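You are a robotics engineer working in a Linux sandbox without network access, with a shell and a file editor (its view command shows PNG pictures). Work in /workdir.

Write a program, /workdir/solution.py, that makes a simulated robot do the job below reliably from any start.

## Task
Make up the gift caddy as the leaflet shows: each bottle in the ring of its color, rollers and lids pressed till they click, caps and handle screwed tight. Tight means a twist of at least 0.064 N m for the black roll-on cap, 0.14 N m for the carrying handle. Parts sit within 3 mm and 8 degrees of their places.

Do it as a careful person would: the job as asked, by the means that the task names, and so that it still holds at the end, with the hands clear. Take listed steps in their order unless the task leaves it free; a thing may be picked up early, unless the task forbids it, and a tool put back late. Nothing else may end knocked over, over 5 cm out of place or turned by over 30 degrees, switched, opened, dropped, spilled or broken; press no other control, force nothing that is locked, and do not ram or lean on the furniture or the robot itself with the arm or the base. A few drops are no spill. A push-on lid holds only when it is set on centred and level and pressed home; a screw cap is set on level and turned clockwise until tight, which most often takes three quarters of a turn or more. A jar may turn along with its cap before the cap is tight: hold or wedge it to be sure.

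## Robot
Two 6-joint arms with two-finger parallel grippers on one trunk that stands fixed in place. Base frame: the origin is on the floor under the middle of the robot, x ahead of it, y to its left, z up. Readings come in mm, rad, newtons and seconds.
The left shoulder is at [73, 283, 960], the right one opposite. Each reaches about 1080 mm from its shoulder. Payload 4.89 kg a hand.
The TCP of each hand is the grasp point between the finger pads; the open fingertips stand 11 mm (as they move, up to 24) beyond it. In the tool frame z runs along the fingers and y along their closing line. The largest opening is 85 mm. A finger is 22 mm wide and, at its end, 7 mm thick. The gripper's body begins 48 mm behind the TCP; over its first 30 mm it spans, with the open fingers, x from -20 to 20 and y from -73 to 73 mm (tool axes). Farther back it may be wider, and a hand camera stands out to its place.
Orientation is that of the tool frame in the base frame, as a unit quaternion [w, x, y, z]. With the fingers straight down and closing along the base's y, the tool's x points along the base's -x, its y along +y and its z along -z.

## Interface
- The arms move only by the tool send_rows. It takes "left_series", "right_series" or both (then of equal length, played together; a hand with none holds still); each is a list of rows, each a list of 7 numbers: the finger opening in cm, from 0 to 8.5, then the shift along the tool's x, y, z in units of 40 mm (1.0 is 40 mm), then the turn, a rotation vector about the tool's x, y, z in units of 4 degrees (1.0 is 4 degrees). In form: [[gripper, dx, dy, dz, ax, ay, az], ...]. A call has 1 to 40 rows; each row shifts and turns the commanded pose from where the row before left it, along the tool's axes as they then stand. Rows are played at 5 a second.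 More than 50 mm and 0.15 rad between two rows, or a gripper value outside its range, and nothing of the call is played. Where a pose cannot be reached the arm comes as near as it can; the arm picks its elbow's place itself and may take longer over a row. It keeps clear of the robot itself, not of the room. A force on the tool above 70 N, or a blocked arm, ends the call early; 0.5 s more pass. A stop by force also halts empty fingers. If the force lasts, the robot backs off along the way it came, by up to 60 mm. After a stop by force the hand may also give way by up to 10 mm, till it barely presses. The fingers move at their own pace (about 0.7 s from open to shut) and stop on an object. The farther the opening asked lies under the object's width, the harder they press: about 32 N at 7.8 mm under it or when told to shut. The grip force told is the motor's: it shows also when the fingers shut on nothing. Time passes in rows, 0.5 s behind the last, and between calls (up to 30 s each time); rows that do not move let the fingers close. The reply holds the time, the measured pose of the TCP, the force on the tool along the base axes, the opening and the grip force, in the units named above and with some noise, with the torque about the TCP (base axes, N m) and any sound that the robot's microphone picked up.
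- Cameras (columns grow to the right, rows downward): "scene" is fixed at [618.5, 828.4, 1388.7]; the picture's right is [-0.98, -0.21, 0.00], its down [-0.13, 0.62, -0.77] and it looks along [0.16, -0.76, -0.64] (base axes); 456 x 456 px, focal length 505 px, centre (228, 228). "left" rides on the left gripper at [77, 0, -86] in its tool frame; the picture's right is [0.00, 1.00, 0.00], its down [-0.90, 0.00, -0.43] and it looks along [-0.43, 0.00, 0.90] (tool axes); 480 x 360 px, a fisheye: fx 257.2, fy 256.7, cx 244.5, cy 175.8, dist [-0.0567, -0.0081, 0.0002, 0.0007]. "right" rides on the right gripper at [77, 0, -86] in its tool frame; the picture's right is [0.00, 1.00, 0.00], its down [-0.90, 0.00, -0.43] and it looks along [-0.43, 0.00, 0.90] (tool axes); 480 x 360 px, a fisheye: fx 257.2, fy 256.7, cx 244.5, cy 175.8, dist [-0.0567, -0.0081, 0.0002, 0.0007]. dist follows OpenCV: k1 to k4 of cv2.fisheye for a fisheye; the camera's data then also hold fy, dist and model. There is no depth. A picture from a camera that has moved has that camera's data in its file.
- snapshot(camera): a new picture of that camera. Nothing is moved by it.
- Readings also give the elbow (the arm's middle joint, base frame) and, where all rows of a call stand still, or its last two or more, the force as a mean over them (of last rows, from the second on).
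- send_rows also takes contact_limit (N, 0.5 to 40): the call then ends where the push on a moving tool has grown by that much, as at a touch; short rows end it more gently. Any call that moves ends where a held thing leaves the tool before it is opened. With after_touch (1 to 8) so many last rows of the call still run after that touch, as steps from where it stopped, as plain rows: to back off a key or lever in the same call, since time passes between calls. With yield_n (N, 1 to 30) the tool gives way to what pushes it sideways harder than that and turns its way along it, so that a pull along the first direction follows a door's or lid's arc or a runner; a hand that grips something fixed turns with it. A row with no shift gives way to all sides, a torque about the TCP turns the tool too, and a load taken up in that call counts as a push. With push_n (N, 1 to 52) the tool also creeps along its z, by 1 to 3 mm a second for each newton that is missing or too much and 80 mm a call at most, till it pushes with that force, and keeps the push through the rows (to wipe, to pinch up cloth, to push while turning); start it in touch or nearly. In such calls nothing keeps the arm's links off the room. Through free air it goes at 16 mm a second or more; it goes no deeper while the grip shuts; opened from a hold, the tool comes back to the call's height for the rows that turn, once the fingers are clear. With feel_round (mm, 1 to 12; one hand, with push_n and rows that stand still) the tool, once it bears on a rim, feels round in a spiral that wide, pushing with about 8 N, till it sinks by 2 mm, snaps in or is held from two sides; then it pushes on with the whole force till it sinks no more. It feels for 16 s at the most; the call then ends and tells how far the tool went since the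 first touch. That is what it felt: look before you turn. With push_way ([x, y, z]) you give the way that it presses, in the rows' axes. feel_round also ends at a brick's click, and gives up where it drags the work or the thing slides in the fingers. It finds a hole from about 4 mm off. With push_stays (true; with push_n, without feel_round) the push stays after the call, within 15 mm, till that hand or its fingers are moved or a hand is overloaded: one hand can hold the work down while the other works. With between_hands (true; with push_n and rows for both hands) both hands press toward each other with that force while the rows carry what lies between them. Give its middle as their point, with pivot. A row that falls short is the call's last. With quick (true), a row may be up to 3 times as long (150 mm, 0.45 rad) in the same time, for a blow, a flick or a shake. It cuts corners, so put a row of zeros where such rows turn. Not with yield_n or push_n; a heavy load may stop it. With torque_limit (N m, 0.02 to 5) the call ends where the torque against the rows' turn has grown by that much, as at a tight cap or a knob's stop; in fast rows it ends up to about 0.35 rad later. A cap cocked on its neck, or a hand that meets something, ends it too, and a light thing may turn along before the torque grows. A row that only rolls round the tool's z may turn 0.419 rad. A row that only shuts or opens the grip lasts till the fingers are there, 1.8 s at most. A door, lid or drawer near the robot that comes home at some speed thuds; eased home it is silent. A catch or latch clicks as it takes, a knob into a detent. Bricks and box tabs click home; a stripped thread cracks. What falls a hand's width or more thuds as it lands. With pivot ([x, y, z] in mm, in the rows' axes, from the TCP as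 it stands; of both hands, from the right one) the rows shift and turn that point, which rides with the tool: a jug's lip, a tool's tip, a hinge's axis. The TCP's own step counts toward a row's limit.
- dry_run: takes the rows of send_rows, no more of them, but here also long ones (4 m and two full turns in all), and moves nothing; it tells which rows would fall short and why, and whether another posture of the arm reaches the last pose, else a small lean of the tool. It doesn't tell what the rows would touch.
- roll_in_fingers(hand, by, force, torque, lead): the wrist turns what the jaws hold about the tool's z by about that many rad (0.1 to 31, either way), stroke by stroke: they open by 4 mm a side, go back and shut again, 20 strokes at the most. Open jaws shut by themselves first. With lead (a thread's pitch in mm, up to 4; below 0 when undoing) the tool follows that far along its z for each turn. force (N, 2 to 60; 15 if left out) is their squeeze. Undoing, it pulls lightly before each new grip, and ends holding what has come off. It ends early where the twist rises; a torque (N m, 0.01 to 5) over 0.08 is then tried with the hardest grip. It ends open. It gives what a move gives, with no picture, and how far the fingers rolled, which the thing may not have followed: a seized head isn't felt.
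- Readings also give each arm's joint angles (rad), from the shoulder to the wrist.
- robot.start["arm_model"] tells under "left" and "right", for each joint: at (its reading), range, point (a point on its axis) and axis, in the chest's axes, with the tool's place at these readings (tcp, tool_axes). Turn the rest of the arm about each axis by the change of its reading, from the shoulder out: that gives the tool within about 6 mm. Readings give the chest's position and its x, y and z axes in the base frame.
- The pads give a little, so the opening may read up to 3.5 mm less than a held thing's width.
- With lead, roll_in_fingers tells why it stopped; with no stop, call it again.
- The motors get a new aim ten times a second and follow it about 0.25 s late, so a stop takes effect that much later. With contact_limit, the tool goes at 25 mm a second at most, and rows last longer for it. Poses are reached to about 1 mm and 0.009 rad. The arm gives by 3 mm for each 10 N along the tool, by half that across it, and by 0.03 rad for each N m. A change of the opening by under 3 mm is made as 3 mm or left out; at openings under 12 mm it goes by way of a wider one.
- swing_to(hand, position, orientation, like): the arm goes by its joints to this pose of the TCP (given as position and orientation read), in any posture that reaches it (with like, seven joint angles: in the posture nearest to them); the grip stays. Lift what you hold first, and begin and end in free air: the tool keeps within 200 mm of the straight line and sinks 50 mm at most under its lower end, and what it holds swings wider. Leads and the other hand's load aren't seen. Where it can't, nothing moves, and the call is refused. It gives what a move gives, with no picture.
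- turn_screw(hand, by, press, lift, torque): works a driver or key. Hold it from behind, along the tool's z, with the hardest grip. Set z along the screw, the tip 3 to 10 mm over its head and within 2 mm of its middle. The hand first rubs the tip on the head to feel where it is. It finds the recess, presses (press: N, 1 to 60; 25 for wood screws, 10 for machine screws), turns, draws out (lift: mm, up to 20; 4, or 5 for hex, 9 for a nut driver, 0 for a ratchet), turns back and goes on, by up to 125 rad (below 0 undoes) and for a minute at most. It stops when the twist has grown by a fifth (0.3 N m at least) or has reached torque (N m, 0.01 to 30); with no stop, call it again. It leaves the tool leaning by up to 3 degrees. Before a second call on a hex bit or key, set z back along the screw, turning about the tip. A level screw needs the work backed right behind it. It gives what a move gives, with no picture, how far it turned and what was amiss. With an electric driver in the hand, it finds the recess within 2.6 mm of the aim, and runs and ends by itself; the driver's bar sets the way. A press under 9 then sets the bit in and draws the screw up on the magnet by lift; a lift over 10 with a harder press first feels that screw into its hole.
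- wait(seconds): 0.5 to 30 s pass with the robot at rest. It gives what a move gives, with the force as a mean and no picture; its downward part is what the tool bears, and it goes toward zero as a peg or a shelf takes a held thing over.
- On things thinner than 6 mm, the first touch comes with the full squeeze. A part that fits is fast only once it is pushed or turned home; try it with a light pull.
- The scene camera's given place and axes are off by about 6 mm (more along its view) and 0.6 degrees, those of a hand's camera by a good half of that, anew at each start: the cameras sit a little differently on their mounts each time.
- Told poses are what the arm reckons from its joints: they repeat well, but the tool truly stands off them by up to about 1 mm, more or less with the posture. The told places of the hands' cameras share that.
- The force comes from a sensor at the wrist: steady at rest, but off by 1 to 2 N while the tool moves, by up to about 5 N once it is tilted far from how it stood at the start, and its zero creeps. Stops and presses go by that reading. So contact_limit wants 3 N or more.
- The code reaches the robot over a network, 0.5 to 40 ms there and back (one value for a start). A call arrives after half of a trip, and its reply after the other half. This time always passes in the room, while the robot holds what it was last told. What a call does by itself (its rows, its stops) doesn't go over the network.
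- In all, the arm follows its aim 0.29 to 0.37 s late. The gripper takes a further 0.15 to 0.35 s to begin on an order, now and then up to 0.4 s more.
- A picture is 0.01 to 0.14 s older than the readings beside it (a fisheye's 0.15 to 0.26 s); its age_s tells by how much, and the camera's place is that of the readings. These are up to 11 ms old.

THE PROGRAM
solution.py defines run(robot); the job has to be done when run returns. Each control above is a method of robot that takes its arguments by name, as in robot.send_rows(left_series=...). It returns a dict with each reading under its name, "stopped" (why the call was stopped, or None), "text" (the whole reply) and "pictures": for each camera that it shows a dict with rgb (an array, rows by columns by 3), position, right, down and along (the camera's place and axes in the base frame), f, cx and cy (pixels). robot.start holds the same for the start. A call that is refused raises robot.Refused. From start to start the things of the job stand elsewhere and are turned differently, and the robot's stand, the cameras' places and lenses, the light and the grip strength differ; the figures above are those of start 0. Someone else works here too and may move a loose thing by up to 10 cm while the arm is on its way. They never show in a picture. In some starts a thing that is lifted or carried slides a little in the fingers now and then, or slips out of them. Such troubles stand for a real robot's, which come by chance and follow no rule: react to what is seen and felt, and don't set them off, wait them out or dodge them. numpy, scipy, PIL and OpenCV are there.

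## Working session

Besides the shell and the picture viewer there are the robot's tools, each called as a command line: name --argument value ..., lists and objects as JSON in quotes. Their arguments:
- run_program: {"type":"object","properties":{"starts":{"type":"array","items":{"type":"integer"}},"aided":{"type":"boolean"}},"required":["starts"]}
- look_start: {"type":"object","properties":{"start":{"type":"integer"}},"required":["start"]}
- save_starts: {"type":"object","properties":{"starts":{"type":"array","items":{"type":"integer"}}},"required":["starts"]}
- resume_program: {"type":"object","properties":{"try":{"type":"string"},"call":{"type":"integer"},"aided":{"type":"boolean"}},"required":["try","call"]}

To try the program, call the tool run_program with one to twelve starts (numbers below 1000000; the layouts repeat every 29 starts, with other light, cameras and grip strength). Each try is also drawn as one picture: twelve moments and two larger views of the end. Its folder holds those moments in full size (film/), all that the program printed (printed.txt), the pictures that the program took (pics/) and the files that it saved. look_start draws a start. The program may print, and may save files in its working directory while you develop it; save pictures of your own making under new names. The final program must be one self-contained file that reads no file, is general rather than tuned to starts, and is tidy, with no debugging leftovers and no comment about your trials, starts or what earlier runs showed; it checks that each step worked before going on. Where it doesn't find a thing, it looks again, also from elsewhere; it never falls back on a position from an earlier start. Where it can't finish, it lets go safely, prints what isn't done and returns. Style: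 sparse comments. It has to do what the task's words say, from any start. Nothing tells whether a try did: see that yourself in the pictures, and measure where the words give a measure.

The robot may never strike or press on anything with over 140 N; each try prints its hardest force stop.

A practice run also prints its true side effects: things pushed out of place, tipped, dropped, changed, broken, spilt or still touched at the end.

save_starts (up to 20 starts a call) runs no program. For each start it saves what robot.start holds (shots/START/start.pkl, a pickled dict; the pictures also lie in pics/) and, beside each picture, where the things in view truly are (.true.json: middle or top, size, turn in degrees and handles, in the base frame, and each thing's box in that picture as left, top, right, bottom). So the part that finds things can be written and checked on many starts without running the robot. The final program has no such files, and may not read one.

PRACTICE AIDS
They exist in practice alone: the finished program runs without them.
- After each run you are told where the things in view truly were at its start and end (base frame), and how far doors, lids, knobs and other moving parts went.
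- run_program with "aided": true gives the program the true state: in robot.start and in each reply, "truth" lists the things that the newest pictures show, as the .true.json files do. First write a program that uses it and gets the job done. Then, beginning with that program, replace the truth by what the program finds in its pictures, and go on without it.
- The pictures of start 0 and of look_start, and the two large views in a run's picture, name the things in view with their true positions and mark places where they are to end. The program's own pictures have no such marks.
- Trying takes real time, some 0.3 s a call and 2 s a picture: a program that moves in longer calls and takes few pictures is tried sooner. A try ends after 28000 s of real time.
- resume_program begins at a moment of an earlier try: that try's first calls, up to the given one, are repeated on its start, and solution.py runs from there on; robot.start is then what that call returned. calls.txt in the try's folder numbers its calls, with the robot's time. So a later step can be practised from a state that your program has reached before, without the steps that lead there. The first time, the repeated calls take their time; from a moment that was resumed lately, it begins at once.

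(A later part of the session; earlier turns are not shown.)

```bash
cd /workdir; cat src/b_things.py; cat src/c_vision.py
```

```text
# ---------------------------------------------------------------- the things

TABLE = 740.0
COLOURS = ("lavender", "green", "rose", "citrus")
PARTS = ("bottle", "roller", "cap", "pot", "lid", "dipper", "handle")
CHANNELS = PARTS + ("robot", "caddy", "stand", "board", "leaflet", "table", "face", "hollow") + COLOURS

# The convex sections of each part, as (height, radius) pairs.
PROFILES = {
    "bottle": [[(0, 13), (57, 13), (62, 8)], [(62, 8), (74, 8)]],
    "roller": [[(0, 5.8), (8, 5.8)], [(8, 8), (17.5, 8), (21, 3.6), (22, 1.5)]],
    "cap": [[(0, 12.7), (31, 12.7)]],
    "pot": [[(0, 22), (35, 22)]],
    "lid": [[(0, 24.5), (12, 24.5)]],
    "dipper": [[(0, 4.6), (62, 4.6)], [(62, 6), (63.5, 11), (84.5, 11), (89, 3)]],
    "handle": [[(0, 3.9), (10, 3.9)], [(10, 8.5), (14, 8.5), (17, 6)], [(17, 6), (112, 6)],
               [(112, 7), (118, 15), (131, 15), (135, 10)]],
}
LENGTH = {kind: sections[-1][-1][0] for kind, sections in PROFILES.items()}
RADIUS = {kind: max(r for section in sections for _, r in section) for kind, sections in PROFILES.items()}

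CADDY_SIZE, BOARD_SIZE = (115, 78, 24.8), (120, 114, 10)
RINGS = [(x, 46) for x in (-84, -28, 28, 84)]
WELLS = [(x, -46) for x in (-72, 0, 72)]
DIPPER_HOLE, INSERT = (92, -3), (0, 0)
HOLES = [(at, 13.55) for at in RINGS] + [(at, 22.5) for at in WELLS] + [(DIPPER_HOLE, 5), (INSERT, 4)]
# The stands on the two boards: place, radius and height.
STANDS = {
    "bottle board": [((x, y), r, h) for x, r, h in ((-75, 11, 12), (78, 17.5, 6)) for y in (-84, -28, 28, 84)],
    "pot board": [((85, 50), 12.5, 28), ((85, -50), 13, 20)],
}
LEAFLET = [(0, 0), (141, 266), (190, 0)]
LEAFLET_HALF_WIDTH = 210

# What the net marks in one channel: a union of convex pieces. A flat one shows from the side it faces.
Patch = namedtuple("Patch", "channel pieces facing inner")


def patch(channel, pieces, facing=0):
    pieces = [np.array(piece, float) for piece in pieces]
    mixes = [np.random.default_rng(0).dirichlet(np.full(len(piece), 2.0 / len(piece)), 12) for piece in pieces]
    return Patch(channel, pieces, facing, np.vstack([mix @ piece for mix, piece in zip(mixes, pieces)]))


def lathe(section, at=(0, 0)):
    spokes = heading(np.arange(24) * np.pi / 12) * 1.005
    return np.vstack([spokes * radius + [*at, height] for height, radius in section])


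def block(x, y, *heights):
    return list(itertools.product((-x, x), (-y, y), heights))


def disc(channel, height, radius, facing=1):
    return patch(channel, [lathe([(height, radius)])], facing)


SHAPES = {kind: [patch(kind, map(lathe, sections))] for kind, sections in PROFILES.items()}
SHAPES["bottle"] += [patch("colour", [lathe([(19.5, 13), (53, 13)])]), disc("face", 74, 8)]
SHAPES["roller"] += [patch("face", [lathe([(18.5, 5), (21, 3.6), (22, 1.5)])], 1), disc("hollow", 0, 5.8, -1)]
SHAPES["cap"] += [disc("face", 31, 12.7), disc("hollow", 0, 10, -1)]
SHAPES["pot"] += [disc("hollow", 35, 20)]
SHAPES["lid"] += [disc("face", 12, 24.5), disc("hollow", 0, 22.5, -1)]
SHAPES["caddy"] = [
    patch("caddy", [block(*CADDY_SIZE, 0)]), patch("face", [block(*CADDY_SIZE)], 1),
    patch("colour", [lathe([(CADDY_SIZE[2], 19.5)], at) for at in RINGS], 1),
    patch("hollow", [lathe([(CADDY_SIZE[2], radius)], at) for at, radius in HOLES], 1)]
SHAPES.update({name: [
    patch("board", [block(*BOARD_SIZE, 0)]),
    patch("stand", [lathe([(BOARD_SIZE[2], r), (BOARD_SIZE[2] + h, r)], at) for at, r, h in stands])]
    for name, stands in STANDS.items()})
SHAPES["leaflet"] = [patch("leaflet", [[(x, y * LEAFLET_HALF_WIDTH, z) for x, z in LEAFLET for y in (-1, 1)]])]
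SHAPES["pad"] = [patch("face", [block(PAD_HALF_WIDTH, PAD_LENGTH / 2, 0)], 1)]


def upright(axis):
    return np.column_stack([*across(axis), axis])


class Thing:
    def __init__(self, kind, p, R, colour=None, hidden_below=0.0):
        self.kind, self.p, self.R = kind, np.array(p, float), R
        self.colour, self.hidden_below = colour, hidden_below

    def moved(self, p, R):
        return Thing(self.kind, p, R, self.colour)

    def at(self, local):
        return self.p + np.asarray(local, float) @ self.R.T

    def local(self, points):
        return (points - self.p) @ self.R

    @property
    def axis(self):
        return self.R[:, 2]

    @property
    def middle(self):
        return self.p + self.axis * LENGTH.get(self.kind, 0) / 2


def pads(p, R, opening):
    """The inner faces of the two finger pads."""
    return [Thing("pad", p + R @ [0, side * opening / 2, fingertip(opening) - PAD_LENGTH / 2],
                  R @ turn([side * np.pi / 2, 0, 0])) for side in (-1, 1)]
# ---------------------------------------------------------------- seeing

PIXEL = 1 / 257


def convolve(x, weights, bias):
    if len(weights) == x.shape[2]:
        return x @ weights + bias
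    rows, columns, _ = x.shape
    x = np.pad(x, ((1, 1), (1, 1), (0, 0)))
    x = np.concatenate([x[i:i + rows, j:j + columns] for i in range(3) for j in range(3)], 2)
    return (x.reshape(rows * columns, -1) @ weights + bias).reshape(rows, columns, -1)


def segment(rgb, net):
    """A small U-Net: for each channel, the share of each 2 x 2 pixels that shows it, from 0 to 255."""
    layers = iter(net)

    def layer(x):
        return convolve(x, *next(layers))

    def refine(x):
        x = np.maximum(x, 0)
        return x + np.maximum(layer(x), 0)

    rows, columns, _ = rgb.shape
    x = np.pad(rgb, ((0, -rows % 32), (0, -columns % 32), (0, 0))).astype(np.float32) / 64 - 2
    levels = []
    for _ in range(5):
        x = refine(layer(np.concatenate([x[i::2, j::2] for i in (0, 1) for j in (0, 1)], 2)))
        levels.append(x)
    for skipped in levels[-2::-1]:
        x = refine(skipped + layer(x).repeat(2, 0).repeat(2, 1))
    shares = 255 / (1 + np.exp(-np.clip(layer(x)[:rows // 2, :columns // 2], -20, 20)))
    return {name: np.rint(shares[..., i]).astype(np.uint8) for i, name in enumerate(CHANNELS)}


class View:
    """A picture of a hand's camera. The mount is that camera's shift and turn from its told place."""

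    def __init__(self, picture, mount, maps):
        self.mount, self.maps = mount, maps
        axes = np.column_stack([picture[name] for name in ("right", "down", "along")])
        self.told = np.array(picture["position"], float), Rotation.from_matrix(axes).as_matrix()
        self.focal, self.centre = np.array([picture["f"], picture["fy"]]), np.array([picture["cx"], picture["cy"]])
        self.bend = np.r_[picture["dist"][::-1], 1]
        self.remount()
        if maps:
            maps["colour"] = self.either(COLOURS)
            maps["cover"] = self.either(PARTS + ("robot",))

    def either(self, channels):
        return np.minimum(sum(self.maps[name].astype(int) for name in channels), 255).astype(np.uint8)

    def remount(self):
        p, R = self.told
        self.eye, self.axes = p + R @ self.mount[:3], R @ turn(self.mount[3:])

    def pixels(self, points):
        seen = (points - self.eye) @ self.axes
        off = np.hypot(seen[..., 0], seen[..., 1]) + 1e-9
        angle = np.minimum(np.arctan2(off, seen[..., 2]), 1.6)
        return seen[..., :2] * (angle * np.polyval(self.bend, angle ** 2) / off)[..., None] * self.focal + self.centre

    def rays(self, pixels):
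        flat = (np.asarray(pixels, float) - self.centre) / self.focal
        angle = off = norm(flat)[..., None] + 1e-9
        for _ in range(8):
            angle = off / np.polyval(self.bend, np.minimum(angle, 1.5) ** 2)
        return np.concatenate([flat * np.sin(angle) / off, np.cos(angle)], -1) @ self.axes.T

    def read(self, points, *channels):
        """The channels' shares at these points. What lies off the picture counts as covered."""
        at = (self.pixels(points) / 2 - 0.25).astype(np.float32).reshape(-1, points.shape[-2], 2)
        return [cv2.remap(self.maps[name], at, None, cv2.INTER_LINEAR, borderValue=255 * (name == "cover"))
                .reshape(points.shape[:-1]) / 255 for name in channels]


def shows(patch, p, R, eye):
    """Whether the patch, at one or many poses, faces the eye well enough."""
    sight = unit(eye - p - R @ patch.inner.mean(0))
    return patch.facing * dot(sight, R[..., 2]) > 0.25 * abs(patch.facing) - 1e-9


def outline(thing, patch, eye):
    """Points on the patch's outline as the eye sees it, with the outward normals there."""
    hulls = []
    for piece in patch.pieces:
        corners = thing.at(piece) - eye
        seen = corners @ upright(unit(corners.mean(0)))
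        if seen[:, 2].min() > 5:
            order = cv2.convexHull((seen[:, :2] / seen[:, 2:]).astype(np.float32), returnPoints=False)[:, 0]
            corners = corners[np.r_[order, order[0]]]
            hulls.append((corners, unit(np.cross(corners[1:], corners[:-1]))))
    points, normals = [np.zeros((0, 3))], [np.zeros((0, 3))]
    for corners, sides in hulls:
        run = np.r_[0, np.cumsum(norm(np.diff(unit(corners), axis=0)))]
        count = int(np.clip(run[-1] / PIXEL / 3, 10, 80))
        at = np.interp((np.arange(count) + 0.5) / count * run[-1], run, np.arange(len(run)))
        side = at.astype(int)
        spots = corners[side] + (at - side)[:, None] * (corners[side + 1] - corners[side])
        free = spots[:, 2] + eye[2] > thing.hidden_below
        for _, others in hulls:
            if others is not sides:
                free &= ((spots + 0.5 * sides[side]) @ others.T).max(1) > 0
        points.append(spots[free] + eye)
        normals.append(sides[side][free])
    return np.vstack(points), np.vstack(normals)


Edges = namedtuple("Edges", "points normals miss pixel found hidden")


def edges(thing, view, reach):
    """For each outline point, how many pixels farther out the picture's edge lies."""
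    steps, rows = np.arange(-reach - 2, reach + 3), []
    for part in SHAPES[thing.kind]:
        points, normals = outline(thing, part, view.eye) if shows(part, thing.p, thing.R, view.eye) else ((), ())
        if not len(points):
            continue
        pixel = norm(points - view.eye) * PIXEL
        lines = points[:, None] + (normals * pixel[:, None])[:, None] * steps[:, None]
        share, cover, own = view.read(lines, part.channel, "cover", SHAPES[thing.kind][0].channel)
        if thing.kind in PARTS:
            cover = cover - own
        elif thing.kind == "pad":
            cover = cover - view.read(lines, "robot")[0]
        falls = (share[:, 1:-2] >= 0.5) & (share[:, 2:-1] < 0.5)
        i, j = np.arange(len(points)), 1 + np.where(falls, abs(steps[1:-2] + 0.5), np.inf).argmin(1)
        found = falls.any(1)
        miss = steps[j] + (share[i, j] - 0.5) / np.maximum(share[i, j] - share[i, j + 1], 0.01)
        hidden = np.where(found, cover[i, j + 2], cover[:, reach + 2]) > 0.5
        rows.append((points, normals, np.where(found, miss, reach), pixel, found, hidden))
    return Edges(*map(np.concatenate, zip(*rows))) if rows else None


def slack(shift, tilt, spin=None):
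    """How firmly a pose is known: its spread in mm and rad, as weights."""
    spread = np.r_[np.broadcast_to(shift, 3), tilt, tilt, tilt if spin is None else spin]
    return np.diag(spread ** -2.0)


LOOSE = slack(30, 1.0)
ON_TABLE = slack((50, 50, 0.7), 1e-4, 1.0)
FIXED = slack(1e-3, 1e-5)
MOUNT = slack((4, 4, 7), 0.008)


def adjust(priors, pairs, reaches, mounts=()):
    """Moves things, and the mounts given, till the outlines of the (thing, view) pairs lie on the edges.

    The priors tell for each thing how firmly it is held to its present pose.
    """
    slot = {id(item): np.arange(6) + 6 * i for i, item in enumerate([*priors, *mounts])}
    first = {thing: (thing.middle, thing.R) for thing in priors}
    for reach in reaches:
        size = 6 * len(slot)
        normal, pull = np.zeros((size, size)), np.zeros(size)
        held = [(thing, weights, np.r_[first[thing][0] - thing.middle, turn_of(first[thing][1] @ thing.R.T)])
                for thing, weights in priors.items()] + [(mount, MOUNT, -mount) for mount in mounts]
        for item, weights, back in held:
            normal[np.ix_(slot[id(item)], slot[id(item)])] += weights
            pull[slot[id(item)]] += weights @ back
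        for thing, view in pairs:
            seen = edges(thing, view, reach)
            if seen is None:
                continue
            weight = seen.found * np.where(seen.hidden, 0.15, 1) / (1 + (seen.miss / (0.4 * reach)) ** 2) ** 2
            index, slopes = slot[id(thing)], [seen.normals, np.cross(seen.points - thing.middle, seen.normals)]
            if id(view.mount) in slot:
                index = np.r_[index, slot[id(view.mount)]]
                slopes += [-seen.normals @ view.axes, np.cross(seen.normals, seen.points - view.eye) @ view.axes]
            slopes = np.hstack(slopes) / seen.pixel[:, None]
            normal[np.ix_(index, index)] += slopes.T * weight @ slopes
            pull[index] += slopes.T * weight @ seen.miss
        step = np.linalg.solve(normal, pull)
        for thing in priors:
            change, middle = step[slot[id(thing)]], thing.middle
            thing.R = turn(change[3:]) @ thing.R
            thing.p = thing.p + middle + change[:3] - thing.middle
        for mount in mounts:
            mount += step[slot[id(mount)]]
        for _, view in pairs if mounts else ():
            view.remount()


def fit(thing, views, prior=LOOSE, reaches=(8, 6, 4, 3, 2, 2)):
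    adjust({thing: prior}, [(thing, view) for view in views], reaches)
    return thing


def support(thing, view):
    """How many uncovered outline points lie on an edge, and how many there are."""
    seen = edges(thing, view, 3)
    if seen is None:
        return 0.0, 0.0
    good = seen.found / (1 + (seen.miss / 1.5) ** 4)
    return (good * ~seen.hidden).sum(), (~seen.hidden).sum()


def agreement(thing, views):
    good, count = np.sum([support(thing, view) for view in views], 0)
    return good / (count + 6)


def likeness(kind, p, R, views):
    """A quick score of many poses, by what shows at points inside the thing."""
    total = np.zeros(len(p))
    for part in SHAPES[kind]:
        points = p[:, None] + part.inner @ np.swapaxes(R, 1, 2)
        for view in views:
            share, cover, own = view.read(points, part.channel, "cover", SHAPES[kind][0].channel)
            cover = np.maximum(cover - own * (kind in PARTS), 0)
            total += (2 * share + np.minimum(cover, 1 - share) - 1).mean(1) * shows(part, p, R, view.eye) * (
                1 if part is SHAPES[kind][0] else 0.3)
    return total


def blobs(view, channel, known):
    """The rays through the patches of a channel that the known things do not explain."""
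    mask = (view.maps[channel] > 127).astype(np.uint8)
    for thing in known:
        for piece in SHAPES[thing.kind][0].pieces:
            hull = cv2.convexHull(np.rint(view.pixels(thing.at(piece)) / 2).astype(np.int32))
            cv2.fillConvexPoly(mask, hull, 0)
            cv2.polylines(mask, [hull], True, 0, 2)
    _, _, boxes, centres = cv2.connectedComponentsWithStats(mask)
    return [(box[4], view.rays(centre * 2 + 0.5)) for box, centre in zip(boxes[1:], centres[1:]) if box[4] > 10]


AXES = np.array([upright(heading(yaw) * np.sin(tilt) + UP * np.cos(tilt))
                 for tilt, count in ((0, 1), (20, 6), (62, 12), (90, 24), (125, 8), (180, 1))
                 for tilt in [rad(tilt)] for yaw in np.arange(count) * 2 * np.pi / count])


def flipped(thing):
    return thing.moved(thing.at([0, 0, LENGTH[thing.kind]]), upright(-thing.axis))


def facing(point, views, most=6):
    """The nearest views in which nothing of the robot hides the point."""
    point = np.asarray(point, float)[None]
    clear = [view for view in views if view.read(point, "cover", "robot")[1][0] < 0.5
             and dot(unit(point[0] - view.eye), view.axes[:, 2]) > 0.6
             and (abs(view.pixels(point[0]) - view.centre) < view.centre).all()]
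    return sorted(clear, key=lambda view: norm(view.eye - point[0]))[:most]


def merit(thing, views):
    return agreement(thing, views) + likeness(thing.kind, thing.p[None], thing.R[None], views)[0] / len(views) / 2


def part_near(kind, middles, views):
    """The pose that best explains the views among those round the given middles."""
    middles = np.asarray(middles)
    for spread in (RADIUS[kind] / 2 + LENGTH[kind] / 8, 0):
        R = np.tile(AXES, (len(middles), 1, 1))
        p = middles.repeat(len(AXES), 0) - R[..., 2] * LENGTH[kind] / 2
        score = likeness(kind, p, R, views)
        best = score.argmax()
        steps = np.array(list(itertools.product((-1, 0, 1), (-1, 0, 1), [0])))
        middles = p[best] + R[best, :, 2] * LENGTH[kind] / 2 + steps * spread
    tries = []
    for i in np.argsort(-score):
        if len(tries) < 3 and all(abs(dot(R[i, :, 2], other.axis)) < 0.85 for other in tries):
            tries.append(Thing(kind, p[i], R[i]))
    best = max((fit(thing, views, reaches=(10, 7, 5, 3)) for thing in tries), key=lambda thing: merit(thing, views))
    return max((fit(thing, views) for thing in (best, flipped(best))), key=lambda thing: merit(thing, views))


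def overlap(thing, other):
    if thing.kind != other.kind:
        return False
    return norm(thing.middle - other.middle) < max(RADIUS[thing.kind] * 1.2, LENGTH[thing.kind] / 4)


def find_parts(kind, views, known=(), wanted=lambda point: True):
    """All parts of a kind that at least two views agree on, with their merits."""
    found, tried = {}, []
    while True:
        leads = []
        for view in views:
            for area, ray in blobs(view, kind, [*known, *found]):
                line = view.eye + ray * ((TABLE + np.arange(8, 40 + LENGTH[kind], 7) - view.eye[2]) / ray[2])[:, None]
                if ray[2] < -0.3 and wanted(line[2]) and all(norm(line - point).min() > 8 for point in tried):
                    leads.append((area * min(norm(line[2] - view.eye), 300) ** 2, line))
        if not leads or len(tried) > 40:
            return found
        line = max(leads, key=lambda lead: lead[0])[1]
        tried.append(line[2])
        near = facing(line[2], views)
        if len(near) < 2:
            continue
        thing = part_near(kind, line, near)
        witnesses = sum(good > 0.5 * count > 3 for good, count in (support(thing, view) for view in near))
        if witnesses > 1 and thing.middle[2] > TABLE and not any(overlap(thing, other) for other in [*known, *found]):
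            found[thing] = merit(thing, near)


def colour_votes(points, views):
    return sum(np.mean(view.read(points, *COLOURS), 1) for view in views)


def find_flat(kind, views, within):
    """A thing that stands flat on the table, searched for over a box of x and y."""
    spacing, count = 30, 24
    (x0, x1), (y0, y1) = within
    places = np.array(list(itertools.product(np.arange(x0, x1, spacing), np.arange(y0, y1, spacing), [TABLE])))
    turns = turn(UP * (np.arange(count) * 2 * np.pi / count)[:, None])
    own = SHAPES[kind][0]
    corners = np.vstack(own.pieces)
    probes = np.vstack([corners * [0.8, 0.8, 1], corners * [0.8, 0, 1], corners * [0, 0.8, 1], own.inner])
    score = sum(view.read(places[:, None] + probes * [0.6, 0.6, 1], own.channel)[0].mean(1) for view in views)
    places = places[np.argsort(-score)[:25]]
    p, R = places.repeat(count, 0), np.tile(turns, (len(places), 1, 1))
    score = sum(view.read(p[:, None] + probes @ np.swapaxes(R, 1, 2), own.channel)[0].mean(1) for view in views)
    first = fit(Thing(kind, p[score.argmax()], R[score.argmax()]), views, ON_TABLE, (30, 20, 14, 10))
    tries = [fit(first.moved(first.p, first.R @ quarter), views, ON_TABLE, (20, 14, 10, 6, 4, 3))
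             for quarter in turns[::count // 4]]
    return max(tries, key=lambda thing: merit(thing, views))
```

```bash
cd /workdir; cat src/d_plan.py; cat dev/plantest.py; cat dev/lib.py
```

```text
# ---------------------------------------------------------------- planning

Solid = namedtuple("Solid", "p R half round")
Grasp = namedtuple("Grasp", "p R width cost")
Stance = namedtuple("Stance", "cost p R opening")

# Where the pads may close on a part: from height, to height, width.
GRIPS = {
    "bottle": [(0, 57, 26)], "roller": [(8, 17.5, 16)], "cap": [(0, 31, 25.6)], "pot": [(0, 35, 44)],
    "lid": [(0, 12, 49.5)], "dipper": [(63.5, 84.5, 22), (0, 62, 9.2)], "handle": [(17, 112, 12), (118, 131, 31)],
}
STANDOFF, HOVER, TRAVEL_ROOM = 55.0, 40.0, 20.0
SPINS = turn(UP * (np.arange(24) * np.pi / 12)[:, None])


def box(low, high):
    return Solid(np.add(low, high) / 2, np.eye(3), np.subtract(high, low) / 2, False)


def solids_of(thing):
    def post(at, low, high, radius):
        return Solid(thing.at([*at, (low + high) / 2]), thing.R, np.array([radius, radius, (high - low) / 2]), True)

    if thing.kind in PARTS:
        return [post((0, 0), cut[0][0], cut[-1][0], max(r for _, r in cut)) for cut in PROFILES[thing.kind]]
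    if thing.kind == "leaflet":
        x, z = LEAFLET[1]
        R = thing.R @ turn([0, np.arctan2(x, z), 0])
        half = np.array([40, LEAFLET_HALF_WIDTH + 12, np.hypot(x, z) / 2 + 12])
        return [Solid(thing.at([x / 2, 0, z / 2]) + R[:, 0] * 34, R, half, False)]
    x, y, z = CADDY_SIZE if thing.kind == "caddy" else BOARD_SIZE
    return [Solid(thing.p, thing.R, np.array([x, y, z]), False)] + [
        post(at, z, z + height, radius) for at, radius, height in STANDS.get(thing.kind, ())]


def room(balls, solids, others=None, most=TRAVEL_ROOM + 5):
    """The least distance from each set of balls to the solids and to other balls."""
    flat = np.ascontiguousarray(balls.reshape(-1, 4).T, np.float32)
    centres, radii = flat[:3], flat[3]
    low, high = (centres - radii).min(1) - most, (centres + radii).max(1) + most
    least = radii + most
    for p, R, half, is_round in solids:
        extent = abs(R) @ half
        if (p + extent > low).all() and (p - extent < high).all():
            off = abs(R.T.astype(np.float32) @ centres - (p @ R).astype(np.float32)[:, None])
            if is_round:
                off, half = np.stack([np.hypot(off[0], off[1]), off[2]]), half[1:]
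            off = np.maximum(off - half.astype(np.float32)[:, None], 0)
            least = np.minimum(least, np.sqrt((off * off).sum(0)))
    if others is not None:
        near = others[((others[:, :3] + others[:, 3:] > low) & (others[:, :3] - others[:, 3:] < high)).all(1)]
        if len(near):
            least = np.minimum(least, (cdist(centres.T, near[:, :3]) - near[:, 3]).min(1))
    return (least - radii).reshape(balls.shape[:-1]).min(-1)


def skin(part):
    """Small balls that cover a part."""
    rings = [(h, np.interp(h, *zip(*cut))) for cut in PROFILES[part.kind]
             for h in np.linspace(cut[0][0], cut[-1][0], 2 + int(cut[-1][0] - cut[0][0]) // 12)]
    points = part.at(lathe(rings)[::2])
    return np.column_stack([points, np.ones(len(points))])


def sweep_room(arm, p, R, sweep, solids, others=None):
    """The room along short straight moves, each (opening, back along the tool, up), and the joints' margin."""
    least, margin = np.inf, np.inf
    for opening, back, up in sweep:
        at = p - R[..., 2] * back + UP * up
        q, inside = arm.joints(at, R)
        hand = carry(hand_balls(round(opening)), at, R)
        rest = np.concatenate([hand[..., -BODY_BALLS:, :], arm.balls(q)], -2)
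        least = np.minimum(least, room(hand[..., :-BODY_BALLS, :], solids, others))
        least, margin = np.minimum(least, room(rest, solids, others)), np.minimum(margin, inside)
    return least, margin


def strain(clear, margin):
    """A cost that grows as the room or the joints' margin shrinks."""
    cost = 2 / np.clip(clear + 0.5, 0.1, 8) + 0.05 / np.clip(margin + 0.02, 0.01, 0.3)
    return np.where((clear > 0.4) & (margin > 0.01), cost, np.inf)


@lru_cache
def grasps(kind):
    """Tool poses in the part's frame. Each stands for all its turns about the part's axis."""
    found, own = {}, solids_of(Thing(kind, np.zeros(3), np.eye(3)))
    for low, high, width in GRIPS[kind]:
        tip, line = fingertip(width), np.arange(low, high, 0.25)[:, None] * UP
        for lean in rad(np.arange(-180, 180, 15)):
            R = downward(0, lean)
            shallow = (width / 2 - 1.8 - PAD_HALF_WIDTH * abs(np.cos(lean))) / max(abs(np.sin(lean)), 0.1)
            heights = np.arange(low - 3, high + 5, max(2, (high - low) / 8))
            for depth, height in itertools.product({np.clip(shallow, -6, 12), 6, 12}, heights):
                p = UP * height - R[:, 2] * (tip - depth)
                x, _, z = ((line - p) @ R).T
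                contact = np.sum((abs(x) < PAD_HALF_WIDTH) & (z < tip) & (z > tip - PAD_LENGTH)) / 4
                if contact > 6.5 and room(carry(hand_balls(round(width) + 3), p, R), own) > 0.8:
                    cost = 10 / min(contact, 22) + abs(height - LENGTH[kind] / 2) / 200
                    found[lean, *np.round(p)] = Grasp(p, R, width, cost)
    return list(found.values())


def grasp_of(load, width):
    """The grasp by which a hand holds its load, which is given in the tool's frame."""
    return Grasp(-load.p @ load.R, load.R.T, width, 0.0)


class Station:
    """The ways in which an arm can take a part from one pose, or leave it there."""

    def __init__(self, arm, part, solids, choice=None, others=None):
        self.arm, self.solids, self.others, self.known = arm, solids, others, {}
        self.grasps = choice or grasps(part.kind)
        spins = part.R @ SPINS
        self.p = part.p + np.einsum("sij,gj->gsi", spins, [grasp.p for grasp in self.grasps])
        self.R = spins @ np.array([grasp.R for grasp in self.grasps])[:, None]
        q, margin = arm.joints(self.p, self.R)
        down = -self.R[..., 2, 2]
        self.rough = np.where(down > 0.15, strain(np.inf, margin) + 2 * (1 - down) + 0.05 * abs(q[..., 5]), np.inf)
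        self.floor = strain(np.inf, margin)

    def stances(self, index):
        """The ways to stand with one grasp, the best first."""
        if index not in self.known:
            width, able = self.grasps[index].width, np.isfinite(self.rough[index])
            p, R = self.p[index, able], self.R[index, able]
            ease, found = self.rough[index, able] - self.floor[index, able], []
            if able.any():
                shut = self.check(p, R, [(width, 0, up) for up in (0, 15, HOVER)])
                for play in (18, 10, 5) if np.isfinite(strain(*shut)).any() else ():
                    clear, margin = np.minimum(shut, self.check(p, R, [
                        (width + play, back, 0) for back in (0, 12, 28, STANDOFF)]))
                    costs = ease + strain(np.minimum(clear, play / 2), margin)
                    found += [Stance(costs[i], p[i], R[i], width + play) for i in np.flatnonzero(np.isfinite(costs))]
            self.known[index] = sorted(found, key=lambda stance: stance.cost)
        return self.known[index]

    def check(self, p, R, sweep):
        return sweep_room(self.arm, p, R, sweep, self.solids, self.others)


def best_grasp(*stations, limit=np.inf):
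    """The grasp that serves all the stations best: its cost, itself, and its stance at each."""
    bounds = sum(station.rough.min(1) for station in stations) + [grasp.cost for grasp in stations[0].grasps]
    best = None
    for count, index in enumerate(np.argsort(bounds)):
        if bounds[index] + 0.005 * count >= limit:
            break
        if all(station.stances(index) for station in stations):
            grasp, stances = stations[0].grasps[index], [station.stances(index)[0] for station in stations]
            cost = grasp.cost + sum(stance.cost for stance in stances)
            if cost < limit:
                best, limit = (cost, grasp, *stances), cost
    return best


def strokes(arm, part, solids, others):
    """The best way to screw a part in strokes: cost, grasp, and the turn from which to which."""
    angles = np.arange(48) * np.pi / 24
    spins, best = part.R @ turn(UP * angles[:, None]), None
    width = max(width for _, _, width in GRIPS[part.kind])
    choice = [grasp for grasp in grasps(part.kind) if grasp.width == width and grasp.R[2, 2] < -0.8]
    for grasp in sorted(choice, key=lambda grasp: grasp.cost + 10 * grasp.R[2, 2]):
        base = grasp.cost + 10 * (1 + grasp.R[2, 2])
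        if best and base + 1.5 > best[0]:
            break
        p, R = part.p + spins @ grasp.p, spins @ grasp.R
        if arm.joints(p, R)[1].max() < 0.01:
            continue
        sweep = [(width, 0, -6), (width + 10, 0, 0), (width + 10, 20, 0), (width + 10, STANDOFF, 0)]
        costs = np.tile(strain(*np.array(sweep_room(arm, p, R, sweep, solids, others)) - [[1], [0]]), 2)
        for first, count in itertools.product(range(48), (4, 6, 9, 12, 16, 22, 30, 40)):
            cost = base + costs[first:first + count + 1].max() + 16 / count
            if cost < (best[0] if best else np.inf):
                best = cost, grasp, angles[first] + count * angles[1], angles[first]
    return best


def lookouts(arm, target, distances):
    """Tool poses whose camera sees the target clear of the fingers, with their eyes and joints."""
    yaw, pitch, distance = np.array(list(itertools.product(
        np.arange(16) * np.pi / 8, rad(np.arange(-45, 61, 15)), distances))).T
    R = turn(UP * yaw[:, None]) @ turn([0, -1, 0] * pitch[:, None]) @ downward()
    lean = CAMERA_LEAN - rad(10)
    eye = target - R @ [-np.sin(lean), 0, np.cos(lean)] * distance[:, None]
    p = eye - R @ CAMERA_AT
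    q, margin = arm.joints(p, R)
    able = margin > 0.05
    return p[able], R[able], eye[able], q[able]


def route(arm, start, goal, balls, solids, others):
    """Legs of joint angles from one pose to another. The balls are given in the tool frame."""
    def legs(*stops):
        return [np.linspace(a, b, 2 + int(max(abs(b - a).max() / 0.04, norm(arm.pose(a)[0] - arm.pose(b)[0]) / 12)))
                for a, b in zip(stops, stops[1:])]

    def free(way, rising):
        q = np.vstack(way)
        p, R = arm.pose(q)
        clear = room(np.concatenate([carry(balls, p, R), arm.balls(q)], 1), solids, others)
        margin = arm.joints(p, R)[1]
        need = np.minimum(clear[0] + rising * norm(p - p[0]), clear[-1] + rising * norm(p - p[-1]))
        return (clear >= np.minimum(need - 1, TRAVEL_ROOM)).all() and margin.min() >= min(0, margin[0], margin[-1])

    def raised(pose, height):
        inward = unit((arm.base - pose[0]) * [1, 1, 0])
        q, margin = arm.joints(pose[0] + UP * height + inward * np.arange(0, 100, 10)[:, None], np.tile(pose[1], (10, 1, 1)))
        return q[(margin > 0.02).argmax()]

    first, last = arm.joints(*start)[0], arm.joints(*goal)[0]
    tries = [()]
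    for height in (0, 30, 60, 100, 150, 210):
        level = max(start[0][2], goal[0][2]) + height
        a, b = raised(start, level - start[0][2]), raised(goal, level - goal[0][2])
        tries += [(a,), (b,), (a, b)]
    random = np.random.default_rng(0)
    for _ in range(40):
        a, b = raised(start, random.uniform(0, 150)), raised(goal, random.uniform(0, 150))
        tries.append((a, a + (b - a) * random.random(6) + random.normal(0, 0.2, 6) - [0, 0.25, -0.3, 0, 0, 0], b))
    for rising, vias in itertools.product((0.25, 0), tries):
        way = legs(first, *vias, last)
        if free(way, rising):
            return [leg for leg in way if abs(leg[0] - leg[-1]).max() > 1e-4]
    return None
from review import *
import time
SEAT=dict(bottle=9,roller=77.5,cap=76,pot=9,lid=36,dipper=9,handle=17)
def lean(g): return round(np.degrees(np.arctan2(g.R[0,2],-g.R[2,2])))
for s in map(int,sys.argv[1:]):
    F=pickle.load(open(f'fits/{s}.pkl','rb')); T=undump(F['things']); tb=F['table']; caddy=T[0]; t0=time.time(); txt=[]
    for t in T[1:3]: t.p[2]=740
    fixed=[box((tb[0],tb[1],600),(1400,700,740)),box((-500,tb[1]-200,0),(1500,tb[1]+8,2000))]
    loose=T[4:]; T=T[:4]
    for kind,places in(('bottle',RINGS),('roller',RINGS),('cap',RINGS),('pot',WELLS),('lid',WELLS),('dipper',[DIPPER_HOLE]),('handle',[INSERT])):
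        todo=list(enumerate(places))
        while todo:
            best=None
            for i,at in todo if kind=='bottle' else todo[:1]:
                seat=Thing(kind,caddy.at([*at,SEAT[kind]]),np.eye(3))
                for part in [t for t in loose if t.kind==kind and (kind!='bottle' or t.colour==COLOURS[i])]:
                    S=fixed+[u for t in T+loose if t is not part for u in solids_of(t)]
                    for h in HANDS:
                        r=best_grasp(Station(ARMS[h],part,S),Station(ARMS[h],seat,S),limit=best[0][0] if best else 12)
                        if r: best=r,h,part,seat,(i,at)
            if best is None:
                i,at=todo[0]; part=[t for t in loose if t.kind==kind and (kind!='bottle' or t.colour==COLOURS[i])][0]; seat=Thing(kind,caddy.at([*at,SEAT[kind]]),np.eye(3))
                S=fixed+[u for t in T+loose if t is not part for u in solids_of(t)]
                a=[best_grasp(Station(ARMS[h],part,S),limit=12) for h in HANDS]; b=[best_grasp(Station(ARMS[h],seat,S),limit=12) for h in HANDS]
                txt.append(f'[{kind} NONE pick{[r and round(float(r[0]),1) for r in a]} seat{[r and round(float(r[0]),1) for r in b]} {np.round(part.middle)} {np.round(part.axis,1)}]'); item=todo[0]
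            else:
                r,h,part,seat,item=best
                if r[0]>4.2 or h!=('left' if kind in PARTS[:3] else 'right'): txt.append(f'{kind}{h[0]}{lean(r[1])}:{r[0]:.1f}')
            todo.remove(item); loose.remove(part); T.append(seat)
    print(s,'%.0fs'%(time.time()-t0),' '.join(txt),flush=True)
import glob as _g
for _f in sorted(_g.glob('/workdir/src/[a-y]_*.py')): exec(compile(open(_f).read(),_f,'exec'),globals())
```

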